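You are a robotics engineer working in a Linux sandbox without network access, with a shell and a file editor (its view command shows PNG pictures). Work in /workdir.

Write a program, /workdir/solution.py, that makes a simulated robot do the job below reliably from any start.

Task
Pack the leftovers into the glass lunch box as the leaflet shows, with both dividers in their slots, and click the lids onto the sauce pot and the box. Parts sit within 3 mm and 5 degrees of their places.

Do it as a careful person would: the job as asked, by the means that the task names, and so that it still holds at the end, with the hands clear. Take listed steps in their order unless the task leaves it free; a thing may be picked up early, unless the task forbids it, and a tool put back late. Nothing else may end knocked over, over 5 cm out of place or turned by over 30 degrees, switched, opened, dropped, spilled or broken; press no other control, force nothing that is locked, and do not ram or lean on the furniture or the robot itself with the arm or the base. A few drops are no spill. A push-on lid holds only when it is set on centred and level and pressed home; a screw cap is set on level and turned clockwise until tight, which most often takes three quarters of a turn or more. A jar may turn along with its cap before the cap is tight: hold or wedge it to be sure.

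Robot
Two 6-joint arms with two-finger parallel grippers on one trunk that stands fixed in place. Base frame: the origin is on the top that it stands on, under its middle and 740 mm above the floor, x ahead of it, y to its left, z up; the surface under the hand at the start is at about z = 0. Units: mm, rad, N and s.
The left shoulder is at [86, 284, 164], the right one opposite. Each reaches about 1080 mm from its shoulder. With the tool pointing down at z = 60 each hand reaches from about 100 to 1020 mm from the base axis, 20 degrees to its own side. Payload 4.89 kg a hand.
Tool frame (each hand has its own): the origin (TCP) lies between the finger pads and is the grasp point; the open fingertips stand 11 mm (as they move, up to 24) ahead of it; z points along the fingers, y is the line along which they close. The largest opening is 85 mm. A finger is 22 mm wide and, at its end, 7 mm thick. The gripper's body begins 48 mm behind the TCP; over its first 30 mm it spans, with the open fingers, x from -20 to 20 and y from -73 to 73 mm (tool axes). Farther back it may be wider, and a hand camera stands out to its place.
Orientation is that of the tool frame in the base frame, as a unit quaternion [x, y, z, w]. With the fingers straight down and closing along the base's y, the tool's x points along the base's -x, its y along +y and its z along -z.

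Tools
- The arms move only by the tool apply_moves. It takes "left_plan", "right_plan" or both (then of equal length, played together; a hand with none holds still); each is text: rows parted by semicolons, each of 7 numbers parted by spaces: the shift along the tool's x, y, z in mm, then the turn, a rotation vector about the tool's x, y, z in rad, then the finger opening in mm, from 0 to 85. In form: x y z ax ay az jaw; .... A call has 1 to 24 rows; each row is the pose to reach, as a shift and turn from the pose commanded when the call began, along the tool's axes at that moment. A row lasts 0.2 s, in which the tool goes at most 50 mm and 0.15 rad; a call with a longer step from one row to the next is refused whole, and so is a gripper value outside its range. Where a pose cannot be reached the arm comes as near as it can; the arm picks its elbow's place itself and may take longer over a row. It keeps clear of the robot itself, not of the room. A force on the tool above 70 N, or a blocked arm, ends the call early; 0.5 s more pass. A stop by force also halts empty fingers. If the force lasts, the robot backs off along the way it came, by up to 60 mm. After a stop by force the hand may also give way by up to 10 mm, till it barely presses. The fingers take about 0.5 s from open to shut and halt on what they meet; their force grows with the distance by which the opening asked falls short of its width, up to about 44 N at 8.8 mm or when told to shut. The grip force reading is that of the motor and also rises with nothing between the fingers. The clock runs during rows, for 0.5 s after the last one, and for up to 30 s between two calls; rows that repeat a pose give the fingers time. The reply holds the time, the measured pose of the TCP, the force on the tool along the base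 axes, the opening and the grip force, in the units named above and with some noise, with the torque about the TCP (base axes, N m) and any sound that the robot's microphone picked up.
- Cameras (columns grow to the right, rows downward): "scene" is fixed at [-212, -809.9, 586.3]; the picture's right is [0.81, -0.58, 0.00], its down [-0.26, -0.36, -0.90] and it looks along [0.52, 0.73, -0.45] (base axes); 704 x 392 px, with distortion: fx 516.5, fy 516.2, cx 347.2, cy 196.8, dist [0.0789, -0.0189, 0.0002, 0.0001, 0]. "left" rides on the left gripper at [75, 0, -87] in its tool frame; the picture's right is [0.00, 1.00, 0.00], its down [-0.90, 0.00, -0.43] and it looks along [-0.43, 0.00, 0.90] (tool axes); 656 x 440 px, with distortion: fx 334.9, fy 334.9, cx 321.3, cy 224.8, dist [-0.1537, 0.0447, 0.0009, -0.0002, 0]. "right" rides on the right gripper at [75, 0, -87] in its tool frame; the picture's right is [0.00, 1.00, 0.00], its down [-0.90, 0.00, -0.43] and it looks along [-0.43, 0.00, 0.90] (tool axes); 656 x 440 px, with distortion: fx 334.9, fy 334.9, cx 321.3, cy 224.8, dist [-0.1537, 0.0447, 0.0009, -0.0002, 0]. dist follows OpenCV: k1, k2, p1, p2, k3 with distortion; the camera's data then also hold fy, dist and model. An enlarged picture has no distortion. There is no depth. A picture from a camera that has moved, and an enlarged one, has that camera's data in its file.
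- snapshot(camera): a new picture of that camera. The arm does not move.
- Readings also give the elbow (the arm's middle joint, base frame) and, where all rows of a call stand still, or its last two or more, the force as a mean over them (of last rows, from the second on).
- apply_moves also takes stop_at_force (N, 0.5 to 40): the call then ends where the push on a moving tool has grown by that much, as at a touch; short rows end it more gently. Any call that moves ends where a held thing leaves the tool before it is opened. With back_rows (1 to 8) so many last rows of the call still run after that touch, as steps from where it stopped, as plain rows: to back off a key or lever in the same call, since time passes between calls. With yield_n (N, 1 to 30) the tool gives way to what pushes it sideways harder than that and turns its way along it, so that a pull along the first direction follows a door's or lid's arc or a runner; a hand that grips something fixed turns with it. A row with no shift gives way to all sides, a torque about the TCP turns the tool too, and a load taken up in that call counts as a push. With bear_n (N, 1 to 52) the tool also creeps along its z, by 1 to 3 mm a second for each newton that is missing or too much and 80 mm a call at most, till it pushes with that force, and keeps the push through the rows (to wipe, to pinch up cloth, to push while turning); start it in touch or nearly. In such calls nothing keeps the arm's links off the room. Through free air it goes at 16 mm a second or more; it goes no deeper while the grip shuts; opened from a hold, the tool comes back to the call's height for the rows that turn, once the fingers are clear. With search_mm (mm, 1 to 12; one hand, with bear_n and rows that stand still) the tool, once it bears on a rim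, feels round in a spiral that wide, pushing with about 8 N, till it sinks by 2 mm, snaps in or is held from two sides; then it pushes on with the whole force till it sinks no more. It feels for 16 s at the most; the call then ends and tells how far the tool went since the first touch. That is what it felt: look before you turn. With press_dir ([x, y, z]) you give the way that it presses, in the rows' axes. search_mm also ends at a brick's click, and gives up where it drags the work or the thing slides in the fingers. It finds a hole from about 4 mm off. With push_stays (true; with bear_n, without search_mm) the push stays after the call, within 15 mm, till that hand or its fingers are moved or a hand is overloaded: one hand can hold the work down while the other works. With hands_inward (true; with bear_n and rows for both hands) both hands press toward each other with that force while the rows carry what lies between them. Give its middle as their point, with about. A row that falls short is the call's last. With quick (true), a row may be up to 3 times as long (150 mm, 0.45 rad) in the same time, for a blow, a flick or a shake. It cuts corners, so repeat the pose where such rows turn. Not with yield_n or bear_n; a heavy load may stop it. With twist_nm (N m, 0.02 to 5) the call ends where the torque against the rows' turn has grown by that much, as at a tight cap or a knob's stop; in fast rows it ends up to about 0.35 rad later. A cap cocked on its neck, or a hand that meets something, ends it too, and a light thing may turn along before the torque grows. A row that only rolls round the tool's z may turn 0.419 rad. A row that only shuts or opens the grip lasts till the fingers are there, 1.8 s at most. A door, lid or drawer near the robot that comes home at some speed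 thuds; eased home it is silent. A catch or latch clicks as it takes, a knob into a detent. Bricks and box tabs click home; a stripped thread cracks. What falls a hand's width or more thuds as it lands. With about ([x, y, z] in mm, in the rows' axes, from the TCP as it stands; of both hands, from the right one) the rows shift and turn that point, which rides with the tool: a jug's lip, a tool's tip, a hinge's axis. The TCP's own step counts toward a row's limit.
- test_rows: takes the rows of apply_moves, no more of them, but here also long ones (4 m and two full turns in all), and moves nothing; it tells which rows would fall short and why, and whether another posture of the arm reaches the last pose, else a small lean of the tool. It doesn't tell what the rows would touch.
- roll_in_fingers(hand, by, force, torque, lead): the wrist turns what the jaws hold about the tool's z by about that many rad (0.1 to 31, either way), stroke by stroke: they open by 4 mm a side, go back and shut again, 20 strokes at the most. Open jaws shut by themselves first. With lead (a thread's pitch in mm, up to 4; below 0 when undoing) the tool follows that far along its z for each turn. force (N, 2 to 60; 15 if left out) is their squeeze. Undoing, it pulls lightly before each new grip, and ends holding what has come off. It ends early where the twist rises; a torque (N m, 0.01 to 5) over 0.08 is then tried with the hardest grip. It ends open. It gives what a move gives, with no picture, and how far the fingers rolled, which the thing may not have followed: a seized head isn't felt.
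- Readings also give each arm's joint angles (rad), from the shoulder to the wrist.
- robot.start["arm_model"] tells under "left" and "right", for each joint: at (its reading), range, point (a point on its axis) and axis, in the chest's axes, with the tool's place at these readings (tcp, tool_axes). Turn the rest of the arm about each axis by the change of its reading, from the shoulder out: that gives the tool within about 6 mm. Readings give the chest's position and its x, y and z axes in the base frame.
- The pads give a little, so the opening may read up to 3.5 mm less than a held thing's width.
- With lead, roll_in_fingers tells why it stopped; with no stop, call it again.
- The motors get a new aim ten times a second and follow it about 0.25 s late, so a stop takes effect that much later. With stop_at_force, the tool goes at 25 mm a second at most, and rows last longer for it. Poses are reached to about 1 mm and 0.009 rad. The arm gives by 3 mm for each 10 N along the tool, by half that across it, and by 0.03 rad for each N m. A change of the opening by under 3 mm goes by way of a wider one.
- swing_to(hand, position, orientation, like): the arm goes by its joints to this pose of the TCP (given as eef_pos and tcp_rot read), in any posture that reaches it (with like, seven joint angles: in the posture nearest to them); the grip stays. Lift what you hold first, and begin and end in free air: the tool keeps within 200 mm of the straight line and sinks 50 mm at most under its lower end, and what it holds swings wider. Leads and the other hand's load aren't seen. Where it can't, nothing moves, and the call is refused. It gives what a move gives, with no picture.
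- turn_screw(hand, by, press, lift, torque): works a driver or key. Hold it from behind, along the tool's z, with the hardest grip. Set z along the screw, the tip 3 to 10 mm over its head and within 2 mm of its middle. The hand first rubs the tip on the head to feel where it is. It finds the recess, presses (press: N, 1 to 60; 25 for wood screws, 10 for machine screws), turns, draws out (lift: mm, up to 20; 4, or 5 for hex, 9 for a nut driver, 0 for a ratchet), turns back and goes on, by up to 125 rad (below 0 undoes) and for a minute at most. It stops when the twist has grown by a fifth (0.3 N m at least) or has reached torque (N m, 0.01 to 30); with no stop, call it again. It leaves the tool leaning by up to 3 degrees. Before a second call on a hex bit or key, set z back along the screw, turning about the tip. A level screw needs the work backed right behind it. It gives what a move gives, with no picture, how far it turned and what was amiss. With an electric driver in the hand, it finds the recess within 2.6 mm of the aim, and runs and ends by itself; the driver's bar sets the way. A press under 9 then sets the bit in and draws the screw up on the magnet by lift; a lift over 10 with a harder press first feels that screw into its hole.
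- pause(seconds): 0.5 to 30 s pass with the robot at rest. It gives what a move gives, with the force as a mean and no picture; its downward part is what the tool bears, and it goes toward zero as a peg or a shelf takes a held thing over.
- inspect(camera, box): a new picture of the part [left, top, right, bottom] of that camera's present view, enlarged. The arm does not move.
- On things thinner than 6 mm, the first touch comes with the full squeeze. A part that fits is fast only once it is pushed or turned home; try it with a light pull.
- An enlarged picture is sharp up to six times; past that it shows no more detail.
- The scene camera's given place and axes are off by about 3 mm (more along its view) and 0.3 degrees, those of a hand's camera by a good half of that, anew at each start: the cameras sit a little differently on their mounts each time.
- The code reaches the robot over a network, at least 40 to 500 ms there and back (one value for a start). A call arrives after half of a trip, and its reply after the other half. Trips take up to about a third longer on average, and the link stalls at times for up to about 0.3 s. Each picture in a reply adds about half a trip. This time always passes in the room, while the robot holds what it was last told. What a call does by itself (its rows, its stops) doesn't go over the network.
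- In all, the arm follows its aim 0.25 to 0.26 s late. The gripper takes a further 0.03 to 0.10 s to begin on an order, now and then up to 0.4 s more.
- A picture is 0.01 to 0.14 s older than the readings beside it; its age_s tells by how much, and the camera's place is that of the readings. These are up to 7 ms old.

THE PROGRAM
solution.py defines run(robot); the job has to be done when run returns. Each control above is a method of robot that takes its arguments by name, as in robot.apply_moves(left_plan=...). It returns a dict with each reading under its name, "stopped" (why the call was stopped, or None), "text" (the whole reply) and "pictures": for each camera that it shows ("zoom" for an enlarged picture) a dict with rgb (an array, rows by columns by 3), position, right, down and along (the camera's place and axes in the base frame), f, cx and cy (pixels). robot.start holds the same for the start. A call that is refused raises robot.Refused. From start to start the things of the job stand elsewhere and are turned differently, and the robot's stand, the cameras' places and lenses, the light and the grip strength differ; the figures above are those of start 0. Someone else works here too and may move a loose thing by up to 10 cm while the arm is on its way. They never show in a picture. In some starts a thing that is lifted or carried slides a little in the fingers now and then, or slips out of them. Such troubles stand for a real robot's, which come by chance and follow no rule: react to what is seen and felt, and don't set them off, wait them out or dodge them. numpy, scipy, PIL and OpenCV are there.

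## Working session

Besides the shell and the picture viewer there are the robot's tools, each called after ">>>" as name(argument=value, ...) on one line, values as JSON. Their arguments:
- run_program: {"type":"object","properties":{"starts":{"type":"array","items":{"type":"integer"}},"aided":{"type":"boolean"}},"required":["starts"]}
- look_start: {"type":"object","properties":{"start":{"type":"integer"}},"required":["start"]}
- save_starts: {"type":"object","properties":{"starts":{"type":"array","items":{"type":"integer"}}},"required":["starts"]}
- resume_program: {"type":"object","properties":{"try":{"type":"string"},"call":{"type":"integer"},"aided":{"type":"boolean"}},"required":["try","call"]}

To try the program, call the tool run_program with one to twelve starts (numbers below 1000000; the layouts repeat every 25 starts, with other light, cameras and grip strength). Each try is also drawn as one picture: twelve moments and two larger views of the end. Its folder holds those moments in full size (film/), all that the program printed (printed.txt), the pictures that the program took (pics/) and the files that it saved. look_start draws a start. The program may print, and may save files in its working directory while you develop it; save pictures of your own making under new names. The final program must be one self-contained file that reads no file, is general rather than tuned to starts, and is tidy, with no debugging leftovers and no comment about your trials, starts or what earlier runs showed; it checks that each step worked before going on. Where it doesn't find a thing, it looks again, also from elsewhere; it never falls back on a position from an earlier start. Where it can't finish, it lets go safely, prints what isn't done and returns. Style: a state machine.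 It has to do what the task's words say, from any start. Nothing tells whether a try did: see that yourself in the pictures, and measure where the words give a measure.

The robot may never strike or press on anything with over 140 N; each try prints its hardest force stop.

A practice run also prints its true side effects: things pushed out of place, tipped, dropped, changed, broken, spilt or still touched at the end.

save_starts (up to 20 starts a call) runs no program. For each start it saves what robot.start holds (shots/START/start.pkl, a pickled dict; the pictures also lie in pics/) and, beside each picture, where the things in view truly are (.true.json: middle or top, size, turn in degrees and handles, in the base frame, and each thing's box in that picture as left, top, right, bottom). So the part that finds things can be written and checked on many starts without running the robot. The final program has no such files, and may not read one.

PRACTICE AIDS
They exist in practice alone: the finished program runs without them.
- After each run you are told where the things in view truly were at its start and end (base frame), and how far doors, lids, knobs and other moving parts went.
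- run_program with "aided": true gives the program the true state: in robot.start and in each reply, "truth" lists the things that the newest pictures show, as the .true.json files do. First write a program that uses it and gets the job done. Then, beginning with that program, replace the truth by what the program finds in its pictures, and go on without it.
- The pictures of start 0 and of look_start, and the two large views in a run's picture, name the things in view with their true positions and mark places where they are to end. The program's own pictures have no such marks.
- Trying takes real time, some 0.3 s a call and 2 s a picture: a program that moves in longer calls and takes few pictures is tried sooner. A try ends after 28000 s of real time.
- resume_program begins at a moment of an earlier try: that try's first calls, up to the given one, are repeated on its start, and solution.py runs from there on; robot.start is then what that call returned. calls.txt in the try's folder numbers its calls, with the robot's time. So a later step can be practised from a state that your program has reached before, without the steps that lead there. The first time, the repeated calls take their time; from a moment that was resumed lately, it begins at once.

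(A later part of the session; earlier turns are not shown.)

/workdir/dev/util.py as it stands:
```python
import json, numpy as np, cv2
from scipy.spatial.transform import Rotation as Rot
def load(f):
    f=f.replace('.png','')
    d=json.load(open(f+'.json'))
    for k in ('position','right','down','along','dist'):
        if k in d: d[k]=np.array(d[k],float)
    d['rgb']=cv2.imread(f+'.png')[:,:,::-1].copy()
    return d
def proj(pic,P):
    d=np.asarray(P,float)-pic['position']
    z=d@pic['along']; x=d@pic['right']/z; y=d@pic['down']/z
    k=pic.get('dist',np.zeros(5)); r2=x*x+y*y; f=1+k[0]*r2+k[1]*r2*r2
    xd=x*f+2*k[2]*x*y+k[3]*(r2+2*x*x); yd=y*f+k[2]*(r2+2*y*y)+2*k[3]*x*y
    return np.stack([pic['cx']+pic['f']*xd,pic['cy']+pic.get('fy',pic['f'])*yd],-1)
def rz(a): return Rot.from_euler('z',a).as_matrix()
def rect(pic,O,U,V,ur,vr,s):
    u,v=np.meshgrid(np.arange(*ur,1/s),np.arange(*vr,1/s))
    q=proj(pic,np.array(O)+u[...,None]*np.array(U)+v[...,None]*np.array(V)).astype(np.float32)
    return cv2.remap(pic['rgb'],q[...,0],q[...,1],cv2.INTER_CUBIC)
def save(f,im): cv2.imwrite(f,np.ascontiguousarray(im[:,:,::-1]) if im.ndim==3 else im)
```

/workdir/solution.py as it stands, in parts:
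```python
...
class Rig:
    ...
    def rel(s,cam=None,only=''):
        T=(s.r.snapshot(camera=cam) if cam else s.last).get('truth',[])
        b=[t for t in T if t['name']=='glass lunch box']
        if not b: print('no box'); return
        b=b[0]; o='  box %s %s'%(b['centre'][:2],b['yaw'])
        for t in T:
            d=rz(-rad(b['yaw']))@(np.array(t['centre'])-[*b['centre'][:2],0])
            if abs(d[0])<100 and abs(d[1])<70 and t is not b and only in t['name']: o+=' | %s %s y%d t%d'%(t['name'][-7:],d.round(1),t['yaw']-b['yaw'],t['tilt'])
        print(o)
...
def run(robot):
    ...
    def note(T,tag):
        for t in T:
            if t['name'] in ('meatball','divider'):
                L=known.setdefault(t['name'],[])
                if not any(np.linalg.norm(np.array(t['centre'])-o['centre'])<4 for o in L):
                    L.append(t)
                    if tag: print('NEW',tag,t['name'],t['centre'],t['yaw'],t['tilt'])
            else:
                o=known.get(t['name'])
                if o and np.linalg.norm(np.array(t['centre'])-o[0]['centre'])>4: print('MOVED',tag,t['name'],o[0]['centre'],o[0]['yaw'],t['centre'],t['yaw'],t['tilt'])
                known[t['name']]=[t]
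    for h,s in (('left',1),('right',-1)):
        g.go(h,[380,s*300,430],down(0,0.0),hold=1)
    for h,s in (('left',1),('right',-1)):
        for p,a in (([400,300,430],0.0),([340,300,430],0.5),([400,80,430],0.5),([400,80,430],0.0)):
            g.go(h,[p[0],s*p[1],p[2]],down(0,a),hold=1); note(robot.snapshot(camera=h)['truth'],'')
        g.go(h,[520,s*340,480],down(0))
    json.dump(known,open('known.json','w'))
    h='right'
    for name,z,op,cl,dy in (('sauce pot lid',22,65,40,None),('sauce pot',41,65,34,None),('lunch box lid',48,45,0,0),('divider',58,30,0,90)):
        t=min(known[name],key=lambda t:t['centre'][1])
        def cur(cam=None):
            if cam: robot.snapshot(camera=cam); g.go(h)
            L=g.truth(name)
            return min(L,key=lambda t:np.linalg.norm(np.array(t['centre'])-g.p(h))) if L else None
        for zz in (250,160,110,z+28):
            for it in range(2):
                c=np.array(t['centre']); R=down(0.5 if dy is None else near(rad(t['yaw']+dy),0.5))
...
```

View /workdir/pics/m1.png

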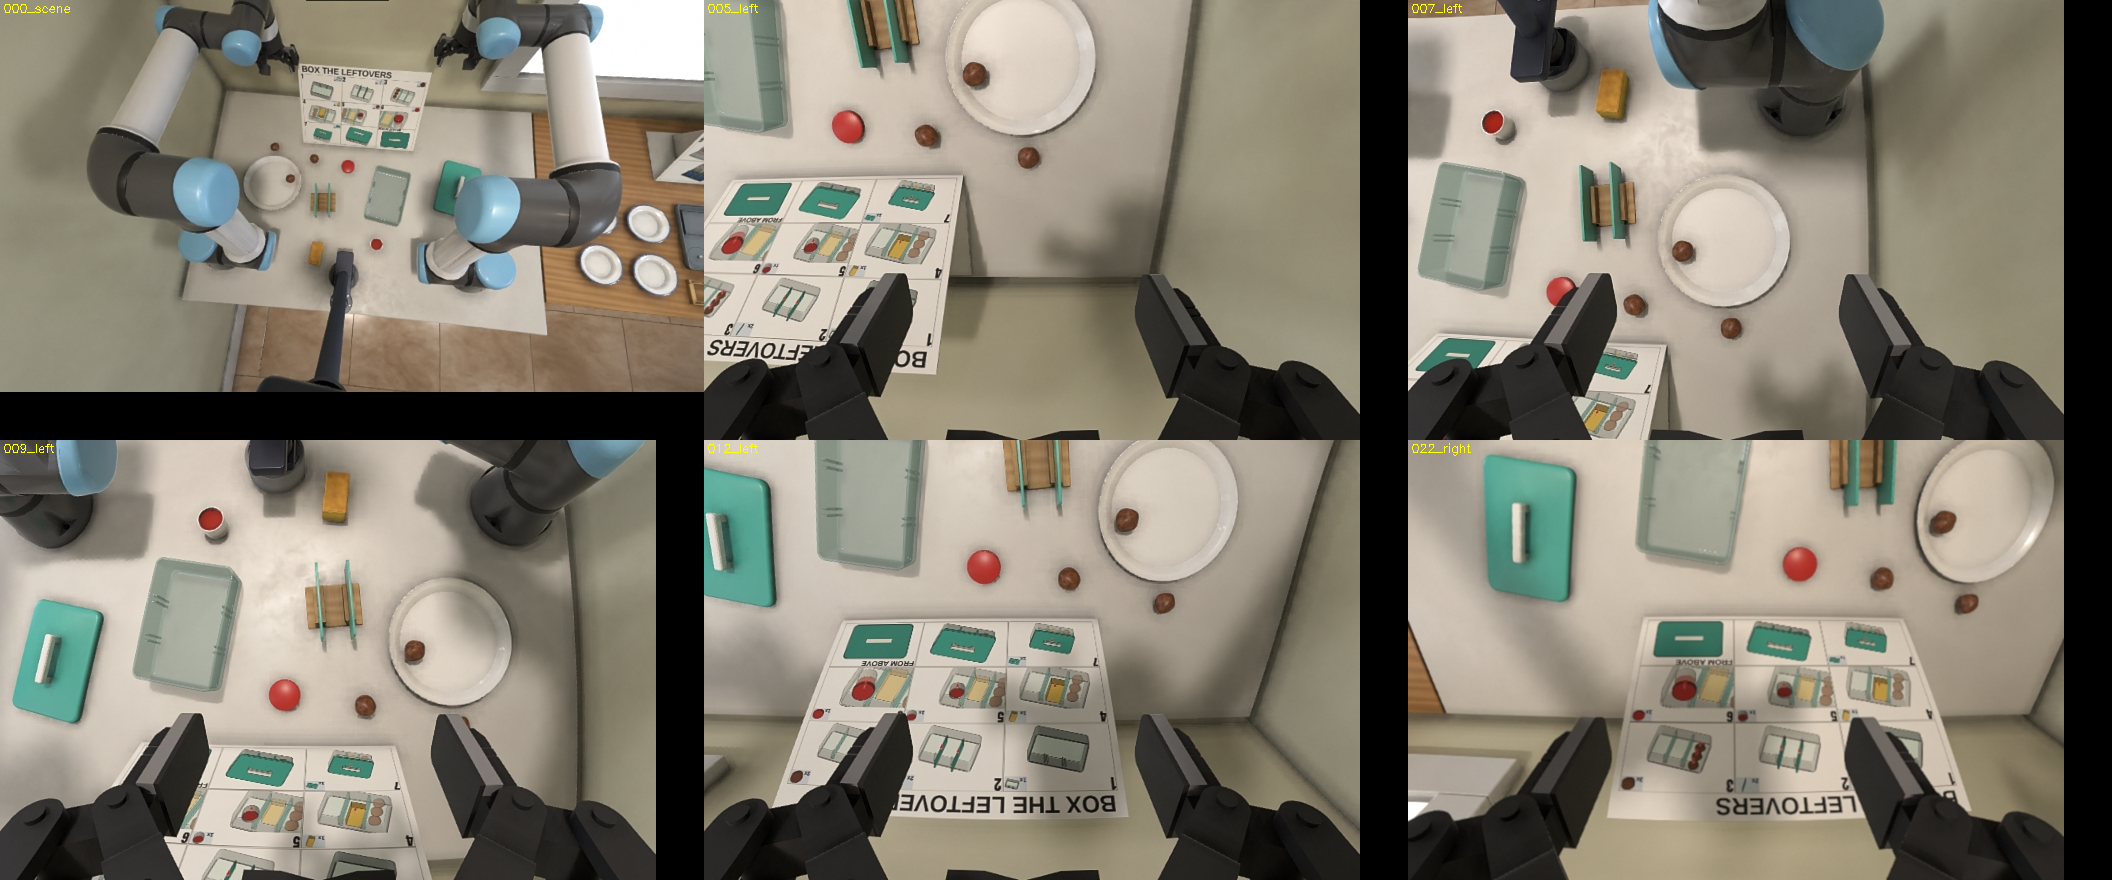

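View /workdir/pics/a.png

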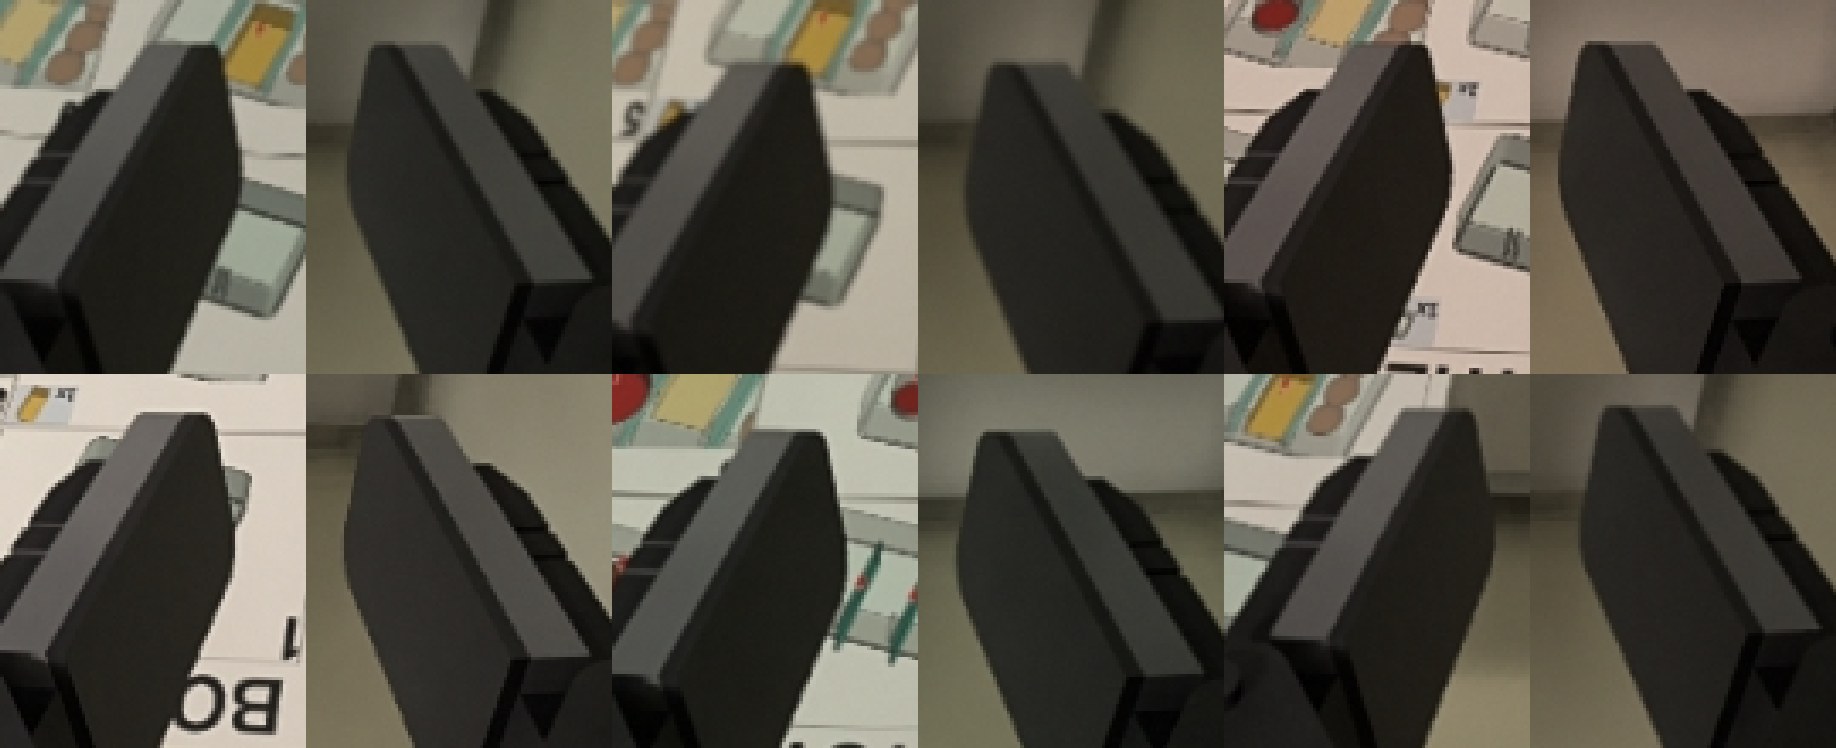

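```bash
mkdir -p /workdir/src && cd /workdir && cat > src/1_geometry.py <<'E'
"""Packs the leftovers into the glass lunch box as the leaflet shows, and clicks both lids on.

Lengths are in mm, angles in rad, forces in N. A pose is a 4 x 4 matrix, in the base frame unless said otherwise.
"""
import enum
import functools
import itertools

import cv2
import numpy as np
from scipy import ndimage
from scipy.optimize import least_squares
from scipy.spatial import ConvexHull
from scipy.spatial.transform import Rotation

DEG = np.pi / 180


class Trouble(Exception):
    """A step did not go as planned."""


# ---------------------------------------------------------------------------------------------- frames

def frame(position=(0, 0, 0), axes=np.eye(3)):
    position, axes = np.asarray(position, float), np.asarray(axes, float)
    pose = np.zeros(np.broadcast_shapes(position.shape[:-1], axes.shape[:-2]) + (4, 4))
    pose[..., :3, :3], pose[..., :3, 3], pose[..., 3, 3] = axes, position, 1
    return pose


def shift(x=0, y=0, z=0):
    return frame((x, y, z))


def turn(axis, angle):
    return frame(axes=Rotation.from_euler(axis, angle).as_matrix())


def twist(change):
    """The pose made of a shift and a rotation vector."""
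    return frame(change[..., :3], Rotation.from_rotvec(change[..., 3:]).as_matrix())


def untwist(pose):
    return np.concatenate([pose[..., :3, 3], Rotation.from_matrix(pose[..., :3, :3]).as_rotvec()], -1)


def inverse(pose):
    return np.linalg.inv(pose)


def mapped(pose, points):
    """Points carried by one pose or by each of a stack of poses."""
    return np.asarray(points, float) @ np.swapaxes(pose[..., :3, :3], -1, -2) + pose[..., None, :3, 3]


def displaced(pose, change, axes=np.eye(3)):
    """The pose shifted, and turned about its own origin, along the given axes."""
    spin = Rotation.from_rotvec(change[..., 3:] @ axes.T).as_matrix()
    return frame(pose[..., :3, 3] + change[..., :3] @ axes.T, spin @ pose[..., :3, :3])


def length(vectors):
    return np.sqrt(np.sum(np.square(vectors), axis=-1))


def unit(vectors):
    return vectors / np.maximum(length(vectors), 1e-9)[..., None]


def apart(first, second):
    return length(first[..., :3, 3] - second[..., :3, 3])


def heading(vector):
    return np.arctan2(vector[..., 1], vector[..., 0])


def tilt(pose):
    return np.arccos(np.clip(pose[2, 2], -1, 1))


def level(pose, height):
    """The pose set upright at the given height."""
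    return shift(*pose[:2, 3], height) @ turn("z", heading(pose[:3, 1]) - 90 * DEG)


def pointing_down(yaw, pitch=0):
    """Tool axes: at yaw 0 the camera is on the robot's side of the hand; pitch leans the fingers toward it."""
    return turn("z", yaw) @ turn("y", np.pi + pitch)


class Solid:
    """A block with rounded upright edges, given by its pose and half sizes."""

    def __init__(self, pose, half, rounding=0):
        self.pose, self.half, self.rounding = pose, np.asarray(half, float), rounding

    @classmethod
    def spanning(cls, x, y, z, rounding=0):
        ends = np.array([x, y, z], float)
        return cls(frame(ends.mean(1)), np.ptp(ends, axis=1) / 2, rounding)

    @classmethod
    def bar(cls, start, end, half_x, half_y, rounding=0):
        start, end = np.asarray(start, float), np.asarray(end, float)
        along = unit(end - start)
        across = unit(np.cross(along, (1, 1e-3, 0)))
        axes = np.column_stack([np.cross(across, along), across, along])
        return cls(frame((start + end) / 2, axes), (half_x, half_y, length(end - start) / 2), rounding)

    def carried(self, pose):
        return Solid(pose @ self.pose, self.half, self.rounding)

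    def local(self, points):
        return (points - self.pose[:3, 3]) @ self.pose[:3, :3]

    def distance(self, points):
        """Signed distance of the points from the surface."""
        beyond = np.abs(self.local(points)) - self.half
        flat = beyond[..., :2] + self.rounding
        side = length(np.maximum(flat, 0)) + np.minimum(flat.max(-1), 0) - self.rounding
        end = beyond[..., 2]
        return np.hypot(np.maximum(side, 0), np.maximum(end, 0)) + np.minimum(np.maximum(side, end), 0)

    def hides(self, eye, points, margin):
        """Whether the block lies between the eye and each point."""
        start = self.local(eye)
        way = self.local(points) - start + 1e-9
        first, second = (-self.half - margin - start) / way, (self.half + margin - start) / way
        enter, leave = np.minimum(first, second).max(-1), np.maximum(first, second).min(-1)
        return (enter < leave) & (enter < 1) & (enter > 0)

    def skin(self, spacing):
        """Points on the surface."""
        ticks = [np.linspace(-half, half, int(np.ceil(2 * half / spacing)) + 1) for half in self.half]
        points = np.array(list(itertools.product(*ticks)))
        points = points[np.isclose(np.abs(points), self.half).any(1)]
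        core = np.clip(points[:, :2], self.rounding - self.half[:2], self.half[:2] - self.rounding)
        out = points[:, :2] - core
        points[:, :2] = core + unit(out) * np.minimum(length(out), self.rounding)[:, None]
        return mapped(self.pose, points)


# ---------------------------------------------------------------------------------------------- things

class Colour(enum.IntEnum):
    PLAIN, DARK, GLASS, TEAL, RED, YELLOW, BROWN = range(7)


def rings(*levels):
    """Corner points of level rounded rectangles, each given as half length, half width, corner radius, height."""
    points = []
    for half_x, half_y, radius, z in levels:
        for quarter, signs in enumerate([(1, 1), (-1, 1), (-1, -1), (1, -1)]):
            middle = np.multiply(signs, (half_x - radius, half_y - radius))
            for angle in (quarter + np.linspace(0, 1, 9 if radius > 5 else 4)) * np.pi / 2:
                points.append([*(middle + radius * np.array([np.cos(angle), np.sin(angle)])), z])
    return np.unique(np.round(points, 4), axis=0)


def discs(*levels):
    return rings(*[(radius, radius, radius, z) for radius, z in levels])


def slab(half_x, half_y, radius, bottom, top, bevel):
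    """Corner points of a block with rounded edges."""
    steps = [(bevel * (1 - np.cos(a)), bevel * (1 - np.sin(a))) for a in (0, 30 * DEG, 60 * DEG, 90 * DEG)]
    return rings(*[(half_x - inset, half_y - inset, radius - inset, z)
                   for inset, drop in steps for z in (bottom + drop, top - drop)])


class Kind:
    """Looks and bulk of a sort of thing, in a frame at its middle.

    hulls are its coloured convex parts, seen only through the window if it has one; solids are what it fills;
    rest is the height of its middle over what it stands on; twins are the turns that leave it unchanged, and
    a round kind is also unchanged by any turn about its z axis.
    """

    def __init__(self, name, colour, hulls, solids, rest, twins=(), is_round=False, window=None):
        self.name, self.colour, self.hulls, self.solids, self.rest = name, colour, hulls, solids, rest
        self.twins, self.is_round, self.window = [np.eye(4), *twins], is_round, window
        self.radius = max(length(solid.skin(50)[:, :2]).max() for solid in solids)

    @functools.cached_property
    def patches(self):
        """Evenly spread points on the coloured surface, and their normals scaled by the area they stand for."""
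        shells = [ConvexHull(hull) for hull in self.hulls]
        corners = np.concatenate([shell.points[shell.simplices] for shell in shells])
        normals = np.concatenate([shell.equations[:, :3] for shell in shells])
        areas = length(np.cross(corners[:, 1] - corners[:, 0], corners[:, 2] - corners[:, 0])) / 2
        dice = np.random.default_rng(0)
        faces = dice.choice(len(areas), 4000, p=areas / areas.sum())
        points = np.einsum("nk,nkd->nd", dice.dirichlet(np.ones(3), len(faces)), corners[faces])
        features = np.hstack([points, normals[faces] * self.radius / 4])
        chosen, gaps, owner = [], np.full(len(faces), np.inf), np.zeros(len(faces), int)
        for index in range(160):
            chosen.append(gaps.argmax())
            new_gaps = length(features - features[chosen[-1]])
            owner[new_gaps < gaps], gaps = index, np.minimum(gaps, new_gaps)
        middles = np.array([points[owner == index].mean(0) for index in range(len(chosen))])
        return middles, normals[faces[chosen]] * (np.bincount(owner) * areas.sum() / len(faces))[:, None]


HALF_TURNS = [turn(axis, np.pi) for axis in "zxy"]
SHEET = shift(x=-96) @ turn("y", -62 * DEG)
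BOX_FLOOR, BOX_RIM, PLATE_WELL, RACK_SLOT = 6, 60, 5, 24

BOX = Kind("lunch box", Colour.GLASS, [slab(96, 64, 10, -30, 30, 1.5)],
           [Solid.spanning((-92, 92), (-60, 60), (-30, -24))]
           + [Solid.spanning((92 * s, 96 * s), (-60, 60), (-30, 30)) for s in (1, -1)]
           + [Solid.spanning((-92, 92), (60 * s, 64 * s), (-30, 30)) for s in (1, -1)],
           30, HALF_TURNS[:1])
BOX_LID = Kind("box lid", Colour.TEAL, [slab(100, 68, 12, -20.5, -4.5, 2)],
               [Solid.spanning((-100, 100), (-68, 68), (-20.5, -4.5), 12),
                Solid.spanning((-42, 42), (-7, 7), (-4.5, 20.5))], 20.5, HALF_TURNS[:1])
DIVIDER = Kind("divider", Colour.TEAL, [slab(2, 59, 1.2, -24.5, 24.5, 1.2)],
               [Solid(np.eye(4), (2, 59, 24.5))], 24.5, HALF_TURNS)
CORNBREAD = Kind("cornbread", Colour.YELLOW, [slab(20, 38, 4, -17, 17, 4)],
                 [Solid(np.eye(4), (20, 38, 17))], 17, HALF_TURNS)
MEATBALL = Kind("meatball", Colour.BROWN,
                [discs(*[(16.5 * np.cos(a), 16 * np.sin(a)) for a in np.linspace(-80, 80, 9) * DEG])],
                [Solid(np.eye(4), (16.5, 16.5, 8), 16.5), Solid(np.eye(4), (12, 12, 16), 12)], 16, is_round=True)
POT = Kind("sauce pot", Colour.RED, [discs((20, 12), (20, 12.2))], [Solid(np.eye(4), (22, 22, 18), 22)], 18,
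           is_round=True, window=discs((20.7, 18)))
POT_LID = Kind("pot lid", Colour.RED, [slab(25, 25, 25, -5.5, 5.5, 1.5)],
               [Solid(np.eye(4), (25, 25, 5.5), 25)], 5.5, is_round=True)
BLOCK = Kind("drying block", Colour.BROWN, [rings((45, 35, 2, -12), (45, 35, 2, -6), (33, 35, 2, 10))],
             [Solid.spanning((-45, 45), (-35, 35), (-12, -6))]
             + [Solid.spanning((15 * s, 33 * s), (-35, 35), (-6, 12)) for s in (1, -1)], 12, HALF_TURNS[:1])
FULL_BLOCK = Kind("drying block with both dividers", Colour.TEAL,
                  [DIVIDER.hulls[0] + (RACK_SLOT * s, 0, 18.5) for s in (1, -1)], BLOCK.solids, 12)
PLATE = Kind("plate", Colour.PLAIN, [],
             [Solid.spanning((-90, 90), (-90, 90), (-9.5, -4.5), 90)]
             + [Solid(turn("z", a) @ shift(x=96), (9, 13, 9.5)) for a in np.arange(0, 360, 15) * DEG], 9.5)
LEAFLET = Kind("leaflet", Colour.TEAL,
               [mapped(SHEET @ shift(up, left), rings((high, wide, 4, 0), (high, wide, 4, 0.2)))
                for up, left, high, wide in [(50, 135, 22, 32), (59, 0, 29, 44), (48, -136, 35, 50)]],
               [Solid(SHEET @ shift(150, 0, -2), (152, 212, 3)),
                Solid.bar((45, 0, 265), (96, 0, 0), 3, 212)], 0)


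class Thing:
    """One thing on the table, with its pose as last seen, or None while it has to be looked for."""

    def __init__(self, kind):
        self.kind, self.pose = kind, None
        self.fallen = False

    def solids(self):
        return [] if self.pose is None else [solid.carried(self.pose) for solid in self.kind.solids]


# ---------------------------------------------------------------------------------------------- the hand's shape

def fingertip(gap):
    """How far the fingertips stand ahead of the TCP."""
    return np.interp(gap, (15, 34, 50, 76, 85), (23.8, 22.7, 20.3, 14, 10.7))


def finger_solids(gap):
    tip, inner = fingertip(gap), gap / 2
    knee = (0, np.interp(gap, (0, 85), (55, 63)), np.interp(gap, (0, 85), (-62, -86)))
    finger = [Solid.spanning((-11, 11), (inner, inner + 7), (tip - 38, tip)),
              Solid.spanning((-7, 7), (inner + 7, inner + 13), (tip - 38, tip - 6.5)),
              Solid.spanning((-7, 7), (inner + 7, inner + 22), (tip - 45, tip - 40)),
              Solid.bar((0, inner + 24, tip - 45), knee, 13, 7),
              Solid.bar((0, inner + 8, tip - 42), (0, 13, -77), 19.5, 6)]
    return finger + [solid.carried(HALF_TURNS[0]) for solid in finger]


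def hand_solids(gap):
    return finger_solids(gap) + [Solid.spanning((-38, 38), (-42, 42), (-142, -66), 25),
                                 Solid.spanning((-62, -30), (-20, 20), (-142, -95)),
                                 Solid.spanning((35, 105), (-25, 25), (-125, -80))]


@functools.lru_cache(maxsize=None)
def hand_skin(gap):
    return np.concatenate([solid.skin(5.5 if solid.pose[2, 3] > -35 else 16) for solid in hand_solids(gap)])


E
cat > src/2_vision.py <<'E'
# ---------------------------------------------------------------------------------------------- seeing

TABLE_X, TABLE_Y = np.arange(-60, 720, 5), np.arange(-555, 720, 5)
TINTS = {Colour.GLASS: (-1, 0.6, 0.4), Colour.TEAL: (-1, 0.6, 0.4), Colour.RED: (1, -0.6, -0.4),
         Colour.YELLOW: (0.7, 0.3, -1), Colour.BROWN: (1, -0.4, -0.6)}


class Eye:
    """What is learnt about a hand's camera: how it sits on its mount and how it renders the plain table."""

    def __init__(self):
        self.offset, self.cast = np.eye(4), np.ones(3, np.float32)

    def balance(self, views):
        spots = np.array(list(itertools.product(range(150, 500, 8), range(-400, 400, 8), [0])), float)
        samples = np.concatenate([view.sample(view.rgb, spots)[view.sample(view.clear, spots) > 0] for view in views])
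        shades = np.log((samples + 4) / (samples[:, 1:2] + 4))
        middle = np.median(shades, axis=0)
        for reach in (0.06, 0.04, 0.04):
            middle = np.median(shades[length(shades - middle) < reach], axis=0)
        self.cast = np.exp(middle).astype(np.float32)


class View:
    """One picture freed of its lens distortion. screens are the parts of the robot that may hide things in it."""

    def __init__(self, picture, eye, screens):
        self.eye, self.screens, self.focal = eye, screens, picture["f"]
        axes = np.column_stack([picture["right"], picture["down"], picture["along"]])
        self.mount = frame(picture["position"], Rotation.from_matrix(axes).as_matrix())
        border = np.array([48, 32]) * ("dist" in picture)
        self.centre = np.array([picture["cx"], picture["cy"]]) + border
        lens = np.array([[self.focal, 0, picture["cx"]], [0, picture.get("fy", self.focal), picture["cy"]], [0, 0, 1]])
        ideal = np.array([[self.focal, 0, self.centre[0]], [0, self.focal, self.centre[1]], [0, 0, 1]])
        raw = np.asarray(picture["rgb"], np.float32)
        size = tuple(int(side) for side in raw.shape[1::-1] + 2 * border)
        warp = cv2.initUndistortRectifyMap(lens, np.asarray(picture.get("dist", np.zeros(5)), float), None, ideal,
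                                           size, cv2.CV_32FC1)
        self.rgb = cv2.GaussianBlur(cv2.remap(raw, *warp, cv2.INTER_LINEAR), (0, 0), 0.7)
        inside = cv2.remap(np.ones(raw.shape[:2], np.uint8), *warp, cv2.INTER_NEAREST)
        self.clear = cv2.erode(inside, np.ones((7, 7), np.uint8), borderValue=0)
        for solid in screens:
            self.blank(self.clear, solid.skin(60), 6)
        self.unclaimed = self.clear.copy()

    @property
    def pose(self):
        return self.mount @ self.eye.offset

    def depth(self, points):
        return (points - self.pose[:3, 3]) @ self.pose[:3, 2]

    def project(self, points):
        seen = (points - self.pose[:3, 3]) @ self.pose[:3, :3]
        return self.centre + self.focal * seen[..., :2] / np.maximum(seen[..., 2:], 1)

    def sample(self, image, points):
        """The image's pixels at points in the room; the border's pixels for points out of view."""
        pixels = np.clip(self.project(points) + 0.5, 0, np.array(image.shape[1::-1]) - 1).astype(int)
        return image[pixels[..., 1], pixels[..., 0]]

    def blank(self, mask, points, margin):
        points = points[self.depth(points) > 20]
        if len(points) > 2:
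            outline = cv2.convexHull(np.round(self.project(points)).astype(np.int32))
            cv2.fillConvexPoly(mask, outline, 0)
            cv2.polylines(mask, [outline], True, 0, 2 * margin)

    def claim(self, thing):
        """Marks the pixels of a thing as explained, so that nothing else is found in them."""
        parts = [thing.kind.solids[0].skin(60)] if thing.kind is LEAFLET else thing.kind.hulls
        for part in parts:
            self.blank(self.unclaimed, mapped(thing.pose, part), 2)

    @functools.cached_property
    def colours(self):
        red, green, blue = np.moveaxis(np.log(self.rgb / self.eye.cast + 4), -1, 0)
        warm, cool = red - green, blue - green
        shade = np.maximum(red, green) - np.percentile(green[self.clear > 0], 80)
        return np.select(
            [(warm < -0.26) & (cool < 0.13), (warm > 0.66) & (cool > -0.4), (cool < -0.52) & (warm > 0.1),
             (warm > 0.13) & (cool < -0.04), (shade < -1.2) | (cool > 0.13), cv2.blur(warm, (3, 3)) < -0.038],
            [Colour.TEAL, Colour.RED, Colour.YELLOW, Colour.BROWN, Colour.DARK, Colour.GLASS], Colour.PLAIN)

    def evidence(self, colour):
        """Per pixel: 1 for that colour, -1 for background, near 0 for what might hide it."""
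        weights = np.full(len(Colour), -0.1, np.float32)
        weights[[Colour.PLAIN, Colour.GLASS]] = -1
        weights[colour] = 1
        return cv2.blur(weights[self.colours], (3, 3)) * self.unclaimed


def silhouettes(view, kind, pose):
    """The convex outlines that bound a thing's colour in a view: corner pixels, corners in the room, side normals."""
    outlines = []
    for part in [kind.hulls[0]] + ([] if kind.window is None else [kind.window]):
        points = mapped(pose, part)
        pixels = view.project(points)
        order = cv2.convexHull(pixels.astype(np.float32), returnPoints=False)[:, 0]
        sides = np.roll(pixels[order], -1, axis=0) - pixels[order]
        outlines.append((pixels[order], points[order], unit(sides[:, ::-1] * (1, -1))))
    return outlines


def beyond(outlines, pixels):
    """How many pixels each point lies outside the outlines."""
    return np.max([(pixels @ normals.T - np.sum(corners * normals, 1)).max(1) for corners, _, normals in outlines], 0)


class Trace:
    """The edge points of a thing that a view shows within reach of where a pose puts them."""

    def __init__(self, view, kind, pose, reach, screens):
        self.view, self.kind, self.pixels, self.expected = view, kind, np.zeros((0, 2)), 0
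        self.scale = view.depth(pose[:3, 3]) / view.focal
        if view.depth(mapped(pose, kind.hulls[0])).min() < 20:
            return
        outlines = silhouettes(view, kind, pose)
        points, normals = (np.concatenate(part) for part in zip(*map(self.stations, outlines)))
        keep = (view.sample(view.clear, points) > 0) & (beyond(outlines, view.project(points)) < 0.2)
        for solid in [*view.screens, *screens]:
            keep &= ~solid.hides(view.pose[:3, 3], points, 0.5)
        if keep.any():
            self.scan(view.project(points[keep]), normals[keep], min(max(reach / self.scale, 2.5), 80))

    @staticmethod
    def stations(outline):
        corners, points, normals = outline
        ends = np.concatenate([[0], np.cumsum(length(np.roll(corners, -1, axis=0) - corners))])
        count = int(np.clip(ends[-1] / 3, 24, 160))
        place = np.interp((np.arange(count) + 0.5) / count * ends[-1], ends, np.arange(len(ends)))
        side = np.minimum(place.astype(int), len(corners) - 1)
        return points[side] + (np.roll(points, -1, axis=0) - points)[side] * (place - side)[:, None], normals[side]

    def scan(self, starts, normals, reach):
        view, colour = self.view, self.kind.colour
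        steps = np.arange(-round(2 * reach) - 8, round(2 * reach) + 9) / 2
        lines = (starts[:, None] + normals[:, None] * steps[:, None]).astype(np.float32)
        aside = normals[:, None, ::-1].astype(np.float32) * np.float32((1, -1))

        def along(image):
            image = image.astype(np.float32)
            return np.mean([cv2.remap(image, lines + k * aside, None, cv2.INTER_LINEAR) for k in (-1, 0, 1)], 0)

        member, clear = along(view.colours == colour), along(view.clear) > 0.99
        tint = along(view.rgb @ (np.float32(TINTS[colour]) / view.eye.cast))
        inner = ndimage.maximum_filter1d(member, 9, origin=4)
        outer = ndimage.minimum_filter1d(member, 9, origin=-4)
        slope = -ndimage.gaussian_filter1d(tint, 1.5, order=1)
        peak = (slope >= np.roll(slope, 1, 1)) & (slope > np.roll(slope, -1, 1)) & (np.abs(steps) <= reach)
        merit = slope * (peak & clear & (inner - outer > 0.6)) * np.exp(-0.5 * (steps / reach) ** 2)
        rows = np.flatnonzero(merit.max(1) > 0)
        best = merit[rows].argmax(1)
        before, at, after = (slope[rows, best + k] for k in (-1, 0, 1))
        offsets = steps[best] + 0.25 * (after - before) / (2 * at - before - after)
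        self.pixels = starts[rows] + normals[rows] * offsets[:, None]
        runs_on = member[:, np.abs(steps) <= 3].min(1) > 0.3
        self.expected = max(np.count_nonzero(~runs_on), len(rows))

    def misfit(self, pose):
        """Distances of the edge points from the outline, in units of their usual scatter."""
        if not len(self.pixels):
            return np.zeros(0)
        scatter = np.hypot(0.4, ROUGHNESS.get(self.kind, 0.25) / self.scale)
        return beyond(silhouettes(self.view, self.kind, pose), self.pixels) / scatter


ROUGHNESS = {MEATBALL: 1.0, CORNBREAD: 0.5, BLOCK: 1.5}


def tempered(misfit):
    """Residuals whose squares sum to a loss that ignores outliers and does not count neighbours as independent."""
    return np.sign(misfit) * np.sqrt(np.log1p(misfit ** 2 / 4))


def refine(kind, guess, views, doubt, screens=(), axes=np.eye(3), reach=10):
    """Fits a thing's outline to the views. doubt holds the spreads of its shifts and turns along the axes.

    Returns the pose and the share of the visible outline that agrees with it, or None if too little is visible.
    """
    doubt = np.asarray(doubt, float)
    basis = np.diag(doubt)[doubt > 0]
    change = np.zeros(len(basis))

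    def pose_at(values):
        return displaced(guess, values @ basis, axes)

    for span in (reach, reach / 2, 2.5, 2):
        traces = [Trace(view, kind, pose_at(change), span + ROUGHNESS.get(kind, 0), screens) for view in views]
        if sum(trace.expected for trace in traces) < 16:
            return guess, None

        def residuals(values):
            pose = pose_at(values)
            return np.concatenate([values, *(tempered(trace.misfit(pose)) for trace in traces)])

        change = least_squares(residuals, change, method="lm", max_nfev=100, xtol=1e-4, ftol=1e-4).x
    agreeing = sum(np.count_nonzero(np.abs(trace.misfit(pose_at(change))) < 2.5) for trace in traces)
    return pose_at(change), agreeing / sum(trace.expected for trace in traces)


class Search:
    """Looks all over the table for the pose in which a kind of thing covers most of its colour in the views."""

    def __init__(self, kind, views):
        self.kind, self.views = kind, views
        self.maps = [view.evidence(kind.colour) for view in views]
        self.dice = np.random.default_rng(0)

    def cover(self, poses):
        """For each pose, the areas of its silhouettes that fall on its colour and on background."""
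        points, normals = self.kind.patches
        points, normals = mapped(poses, points), normals @ np.swapaxes(poses[:, :3, :3], 1, 2)
        hit, miss = np.zeros((2, len(poses)))
        for view, evidence in zip(self.views, self.maps):
            if view.sample(view.clear, points[::8, ::8]).any():
                depth = np.maximum(view.depth(points), 20)
                facing = np.abs(np.einsum("nmd,nmd->nm", normals, points - view.pose[:3, 3]))
                votes = view.sample(evidence, points) * facing / depth ** 3 * depth.mean() ** 2 / 2
                hit, miss = hit + np.maximum(votes, 0).sum(1), miss - np.minimum(votes, 0).sum(1)
        return hit, miss

    def seeds(self, count=5):
        """The places where the views agree best on the colour."""
        points, normals = self.kind.patches
        middle = points.mean(0)
        grid = np.stack(np.meshgrid(TABLE_X, TABLE_Y, [self.kind.rest + middle[2]], indexing="ij"), -1)[:, :, 0]
        votes = sum(np.maximum(view.sample(evidence, grid), -0.2) for view, evidence in zip(self.views, self.maps))
        votes = ndimage.gaussian_filter(np.maximum(votes, 0), np.sqrt(length(normals).sum()) / 40)
        peaks = np.argwhere((votes == ndimage.maximum_filter(votes, 7)) & (votes > 0.1))
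        peaks = sorted(map(tuple, peaks), key=lambda peak: -votes[peak])[:count]
        return [frame(grid[peak] - middle) for peak in peaks]

    def anneal(self, poses, spread, rounds):
        spread = np.asarray(spread, float)
        for _ in range(rounds):
            hit, miss = self.cover(poses)
            elite = poses[np.argsort(miss - hit)[:16]]
            spread = spread * 0.08 ** (1 / rounds)
            offspring = displaced(np.repeat(elite, 8, axis=0), self.dice.normal(size=(8 * len(elite), 6)) * spread)
            poses = np.concatenate([elite, offspring])
        return poses[0]

    def scattered(self, pose, spread, count):
        return displaced(pose, self.dice.uniform(-1, 1, (count, 6)) * spread)

    def candidates(self, any_way_up):
        size = self.kind.radius
        for seed in self.seeds():
            if self.kind is LEAFLET:
                yield self.anneal(self.scattered(seed, (25, 180, 0, 0, 0, 0.2), 600), (10, 15, 0, 0, 0, 0.06), 8)
                continue
            rise = 3 * (self.kind in (MEATBALL, CORNBREAD))
            lean = [np.eye(4)] + any_way_up * [turn("y", 90 * DEG)]
            for stance in lean:
                lowest = min(mapped(stance, solid.skin(50))[:, 2].min() for solid in self.kind.solids)
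                start = shift(*seed[:2, 3], BOX_FLOOR * (self.kind is DIVIDER and stance is lean[0]) - lowest) @ stance
                yield self.anneal(self.scattered(start, (size / 4, size / 4, 0, 0, 0, np.pi), 400),
                                  (size / 6, size / 6, rise, 0, 0, 0.2), 8)
            if any_way_up:
                poses = self.scattered(shift(z=15) @ seed, (size / 2, size / 2, 35, 0, 0, 0), 2000)
                poses[:, :3, :3] = Rotation.random(len(poses), self.dice).as_matrix()
                yield self.anneal(poses, (size / 5, size / 5, size / 4, 0.3, 0.3, 0.3), 20)

    def best(self, any_way_up=False):
        """The most convincing poses, best first."""
        typical = length(self.kind.patches[1]).sum() / 4
        rated = []
        for pose in self.candidates(any_way_up):
            (hit,), (miss,) = self.cover(pose[None])
            if hit > 0.5 * typical and hit > 2 * miss:
                rated.append((hit - miss, pose))
            log('   cand', self.kind.name, pose[:3, 3].round(), round(hit / typical, 2), round(miss / typical, 2), level=2)  #D
        rated.sort(key=lambda entry: -entry[0])
        return [pose for merit, pose in rated if merit > 0.8 * rated[0][0]]


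def table_map(view, image, height, xs, ys):
    """An image of a view laid onto a level plane, with the mask of where that is valid."""
    grid = np.stack(np.meshgrid(xs, ys, [height], indexing="ij"), -1)[:, :, 0]
    pixels = view.project(grid).astype(np.float32)
    valid = cv2.erode(view.sample(view.unclaimed, grid), np.ones((5, 5), np.uint8))
    return cv2.remap(image, pixels, None, cv2.INTER_LINEAR), valid


def find_plate(views):
    """The plate is as pale as the table, so it is found by the circle of its rim."""
    xs, ys = np.arange(-60, 760, 2.), np.arange(-600, 760, 2.)
    around = np.stack(np.meshgrid(*[np.arange(-112, 113, 2.)] * 2, indexing="ij"), -1)
    rim = np.exp(-0.5 * ((length(around) - 105) / 1.5) ** 2)
    rim = rim / rim.sum() * np.exp(2j * heading(around))
    edges, seen = 0, 0
    for view in views:
        shade, valid = table_map(view, np.log(view.rgb[..., 1] + 4), 2 * PLATE.rest, xs, ys)
        slope = np.gradient(shade, axis=0) + 1j * np.gradient(shade, axis=1)
        edges, seen = edges + valid * slope ** 2 / (np.abs(slope) ** 2 + 0.02 ** 2), seen + valid
    edges = edges / np.maximum(seen, 2)
    votes = cv2.filter2D(edges.real, -1, rim.real) + cv2.filter2D(edges.imag, -1, rim.imag)
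    row, column = np.unravel_index(votes.argmax(), votes.shape)
    log('   plate', votes.max().round(2), level=2)  #D
    return shift(xs[row], ys[column], PLATE.rest) if votes.max() > 0.3 else None


def find_wall(views, facing, extent):
    """The wall behind the table's edge in a direction, found by the dark seam along that edge."""
    outward, sideways = np.arange(480, 900, 2.), np.arange(*extent, 4.)
    best, wall = 0.01, None
    for yaw in facing + np.arange(-6, 6.1, 0.5) * DEG:
        grid = mapped(turn("z", yaw), np.stack(np.meshgrid(outward, sideways, [0], indexing="ij"), -1)[:, :, 0])
        fall, seen = 0, 0
        for view in views:
            shade = np.log(view.sample(view.rgb[..., 2], grid) + 4)
            valid = cv2.erode(view.sample(view.unclaimed, grid), np.ones((7, 1), np.uint8))
            fall = fall + (valid * np.clip(-ndimage.gaussian_filter1d(shade, 1, axis=0, order=1), -0.04, 0.04)).sum(1)
            seen = seen + valid.sum(1)
        fall = fall / np.maximum(seen, 100)
        if fall.max() > best:
            best, wall = fall.max(), turn("z", yaw) @ shift(outward[fall.argmax()])
    log('   wall', round(best, 3), wall is not None and (length(wall[:3, 3]), heading(wall[:3, 0]) / DEG), level=2)  #D
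    return None if wall is None else Solid(wall @ shift(200), (200, 2000, 2000))


def calibrate(eyes, box_pose, views, screens):
    """Finds how the cameras sit on their mounts, and where the box is, from views of it from several sides."""
    spread = np.array([1.5, 1.5, 2, 0.003, 0.003, 0.003])
    values = np.zeros(3 + 6 * len(eyes))

    def adopt(values):
        for eye, error in zip(eyes, values[3:].reshape(-1, 6)):
            eye.offset = twist(error * spread)
        return displaced(box_pose, np.array([5 * values[0], 5 * values[1], 0, 0, 0, 0.05 * values[2]]))

    for reach in (8, 3, 2):
        traces = [Trace(view, BOX, adopt(values), reach, screens) for view in views]

        def residuals(values):
            pose = adopt(values)
            return np.concatenate([values, *(tempered(trace.misfit(pose)) for trace in traces)])

        values = least_squares(residuals, values, method="lm", max_nfev=200, xtol=1e-4, ftol=1e-5).x
    return adopt(values)


E
cat > dev/build.py <<'E'
import sys,glob,re
# build.py [dev|final] [out]
mode=sys.argv[1] if len(sys.argv)>1 else 'dev'
out=sys.argv[2] if len(sys.argv)>2 else 'solution.py'
txt=''.join(open(f).read() for f in sorted(glob.glob('/workdir/src/[0-9]*.py')))
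if mode=='dev': txt+='\n'+open('/workdir/src/debug.py').read()
else: txt=''.join(l for l in txt.splitlines(True) if not l.rstrip().endswith('#D'))
open('/workdir/'+out,'w').write(txt)
E
cat > src/debug.py <<'E'
LEVEL = 1
LOGF = None
def log(*a, level=1):
    if LOGF is not None: print(*a, file=LOGF, flush=True)
    elif level <= LEVEL: print(*a)
E
cat > dev/t3.py <<'E'
import sys,glob,json,time; sys.path.insert(0,'dev')
import util, sol as S
from sol import *
np.set_printoptions(suppress=True,linewidth=200)
MOUNT=frame((75,0,-87),np.column_stack([(0,1,0),(-0.9034,0,-0.4288),(-0.4288,0,0.9034)]))
def mk(f,eye,gap=85):
    p=util.load(f); T=frame(p['position'],np.column_stack([p['right'],p['down'],p['along']]))@inverse(MOUNT)
    return View(p,eye,[s.carried(T) for s in finger_solids(gap)])
N={'glass lunch box':BOX,'divider':DIVIDER,'meatball':MEATBALL,'cornbread':CORNBREAD,'sauce pot lid':POT_LID,'lunch box lid':BOX_LID,'supper plate':PLATE,'sauce pot':POT,'drying block':BLOCK,'leaflet':LEAFLET}
def err(known,kind,pose):
    name=[n for n in N if N[n] is kind][0]
    t=min(known[name],key=lambda t:length(t['centre']-pose[:3,3]))
    d=pose[:3,3]-t['centre']; y=(heading(pose[:3,0])/DEG-t['yaw']-90*(kind is LEAFLET)+90)%180-90
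    return '%s%s'%(d.round(1),'' if kind.is_round or kind is PLATE else ' y%.1f'%y)
if __name__=='__main__':
  S.LEVEL=int(sys.argv[1])
  for st in sys.argv[2:]:
    t0=time.time(); d=f'runs/012_start{st}'; known=json.load(open(d+'/known.json'))
    fs=sorted(f for f in glob.glob(d+'/pics/*.png') if '/000' not in f)[:8]
    eyes=[Eye(),Eye()]; views=[mk(f,eyes[i//4]) for i,f in enumerate(fs)]
    eyes[0].balance(views[:4]); eyes[1].balance(views[4:]); things=[]; out=[]
    for kind in (LEAFLET,BOX_LID,FULL_BLOCK,BOX,CORNBREAD,POT_LID,POT,MEATBALL,MEATBALL,MEATBALL):
        P=Search(kind,views).best()
        if not P: out.append('MISSING '+kind.name); continue
        new=[(kind,P[0])] if kind is not FULL_BLOCK else [(BLOCK,P[0])]+[(DIVIDER,P[0]@shift(24*s,0,18.5)) for s in (1,-1)]
        for k,p in new:
            t=Thing(k); t.pose=p; things.append(t)
            if k is not BOX:
                for v in views: v.claim(t)
    box=[t for t in things if t.kind is BOX][0]
    box.pose=calibrate(eyes,box.pose,views,[s for o in things if o is not box for s in o.solids()])
    for t in things:
        e0=err(known,t.kind,t.pose)
        if t.kind in(LEAFLET,BLOCK): out.append(f'{t.kind.name} {e0}'); continue
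        p,q=refine(t.kind,t.pose,views,(5,5,3,0,0,0.1*(not t.kind.is_round)),[s for o in things if o is not t for s in o.solids()],reach=6)
        out.append(f'{t.kind.name} {err(known,t.kind,p)} q{q and round(q,2)}')
    for v in views: v.claim(box)
    p=find_plate(views); out.append('plate '+(err(known,PLATE,p) if p is not None else 'none'))
    for fa,ex in ((90*DEG,(-650,-150)),(0,(-500,500))):
        w=find_wall(views,fa,ex); out.append('wall '+(str((round(length(w.pose[:3,3])-200),round(float(heading(w.pose[:3,0])/DEG),1))) if w else 'none'))
    print(st,round(time.time()-t0),'s |',' | '.join(' '.join(o.split()) for o in out))
E
python3 dev/build.py dev dev/sol.py && python3 dev/t3.py 2 4
```

```text
   cand leaflet [ 347. -288.    0.] 1.29 1.01
   cand leaflet [ 435. -316.    0.] 1.99 1.96
   cand leaflet [575. -10.   0.] 7.39 0.91
   cand leaflet [575. -10.   0.] 7.39 0.95
   cand leaflet [286. 242.   0.] 0.32 1.33
   cand box lid [ 339. -388.   20.] 9.9 0.56
   cand box lid [ 340. -388.   20.] 9.9 0.54
   cand box lid [194.  97.  20.] 1.81 5.64
   cand box lid [-141.  511.   20.] 0.35 0.13
   cand drying block with both dividers [250. 102.  12.] 4.18 0.73
   cand drying block with both dividers [250. 102.  12.] 4.17 0.74
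   cand drying block with both dividers [-51. 505.  12.] 0.37 0.12
   cand drying block with both dividers [-72. 579.  12.] 0.06 0.17
   cand lunch box [ 288. -131.   30.] 10.13 0.01
   cand lunch box [ -57. -372.   30.] 0.43 0.87
   cand lunch box [ -47. -463.   30.] 0.26 0.65
   cand lunch box [-155.  538.   30.] 0.02 0.05
   cand lunch box [-84. -27.  30.] 0.09 1.15
   cand cornbread [ 65. 105.  21.] 4.62 0.18
   cand pot lid [398.  22.   6.] 8.97 1.25
   cand pot lid [ 101. -107.    6.] 2.54 3.25
   cand sauce pot [ 109. -103.   18.] 5.46 0.92
   cand meatball [413. 149.  21.] 7.54 0.32
   cand meatball [327. 227.  26.] 6.93 0.36
   cand meatball [447. 303.  21.] 4.85 0.25
   cand meatball [326. 228.  25.] 6.98 0.39
   cand meatball [447. 302.  21.] 4.88 0.27
   cand meatball [447. 302.  22.] 4.83 0.24
   plate 0.77
   wall 0.04 (np.float64(542.0), np.float64(89.5))
   wall 0.04 (np.float64(678.0), np.float64(0.0))
4 5 s | leaflet [ -1.2 0. -133. ] y-0.2 | box lid [-2.4 -1.1 -5.3] y-0.1 q0.75 | drying block [-3.1 1.8 0. ] y-0.0 | divider [-3.3 0.4 0.6] y-0.1 q0.75 | divider [-2.9 0.5 0.8] y0.1 q0.78 | lunch box [-2.9 -0.9 -0.1] y0.2 q0.88 | cornbread [-3.6 1.1 0.4] y-0.5 q0.99 | pot lid [-2.5 0.9 -0.7] q0.83 | sauce pot [-4.2 -0.2 0.4] q0.97 | meatball [-1.4 1.2 -0.7] q0.93 | meatball [-2.8 1.1 -0.1] q0.94 | meatball [-2.5 1. 2.6] q0.83 | plate [-2. 0. -0.5] | wall (542, 89.5) | wall (678, 0.0)
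```

```bash
cd /workdir && python3 dev/t3.py 1 0 2 3 5 6 7 8 9 10 11 12 | sed 's/ q0\./ ./g; s/meatball/mb/g; s/drying block/blk/'
```

```text
0 5 s | leaflet [ -0.8 1. -133. ] y-0.4 | box lid [ 2.8 -3.6 -4.4] y0.1 .75 | blk [-1.9 0.8 0. ] y0.5 | divider [ 0.8 -1.7 -0.5] y0.2 .82 | divider [ 0.8 -1.8 -0.5] y0.2 .89 | lunch box [ 1.8 -2.5 -0.1] y0.1 .89 | cornbread [ 0.1 0.2 -1.9] y0.7 .97 | pot lid [ 1.8 -2.4 -0.4] .8 | sauce pot [ 0.8 -2.8 0. ] q1.0 | mb [ 1.3 -1.5 -0.3] q1.0 | mb [ 0.8 0.2 -1.6] .99 | mb [-0.6 -1.7 -1.6] q1.0 | plate [-1. -2. -0.5] | wall (582, 90.0) | wall (730, 0.0)
2 5 s | MISSING sauce pot | leaflet [ 0.2 -1.5 -133. ] y-0.0 | box lid [ 0.3 -3.6 -3.2] y0.3 .54 | blk [ 1.8 -0.9 0. ] y-0.3 | divider [ 1. -0.5 -0.8] y-0.0 .82 | divider [-0.1 -0.8 -0.4] y0.1 .87 | lunch box [ 0.9 -2.1 -0.1] y0.2 .89 | cornbread [ 2. 0.4 -1.8] y-0.3 .91 | pot lid [ 1.5 -0.4 -2.1] .86 | mb [ 1.5 -0.8 -1.7] .93 | mb [0.5 1.2 0.1] .8 | mb [0.6 3.2 0.4] .99 | plate [ 0. 0. -0.5] | wall (594, 89.0) | wall (732, 0.0)
3 6 s | MISSING sauce pot | leaflet [ 0.7 -3.1 -133. ] y0.2 | box lid [-2.1 -4.7 -5.2] y-0.3 .51 | blk [ 0.1 -1.6 0. ] y-1.5 | divider [-6.1 -3.8 0.2] y-0.1 .73 | divider [-5.7 -3.2 -0.2] y-0.3 .72 | lunch box [-5.3 -3.6 -0.1] y0.4 .86 | cornbread [-5. -3.6 -0.1] y-0.2 .91 | pot lid [-4.7 -3.4 -1.1] .89 | mb [-5. -2.5 -1.9] .98 | mb [-4.8 -3.3 -1.5] .96 | mb [-111.5 -645.5 7.1] qNone | plate [-6. -6. -0.5] | wall (680, 90.0) | wall (724, 0.0)Traceback (most recent call last):
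  File "/workdir/dev/t3.py", line 33, in <module>
    e0=err(known,t.kind,t.pose)
  File "/workdir/dev/t3.py", line 12, in err
    t=min(known[name],key=lambda t:length(t['centre']-pose[:3,3]))
          ~~~~~^^^^^^
KeyError: 'drying block'
```

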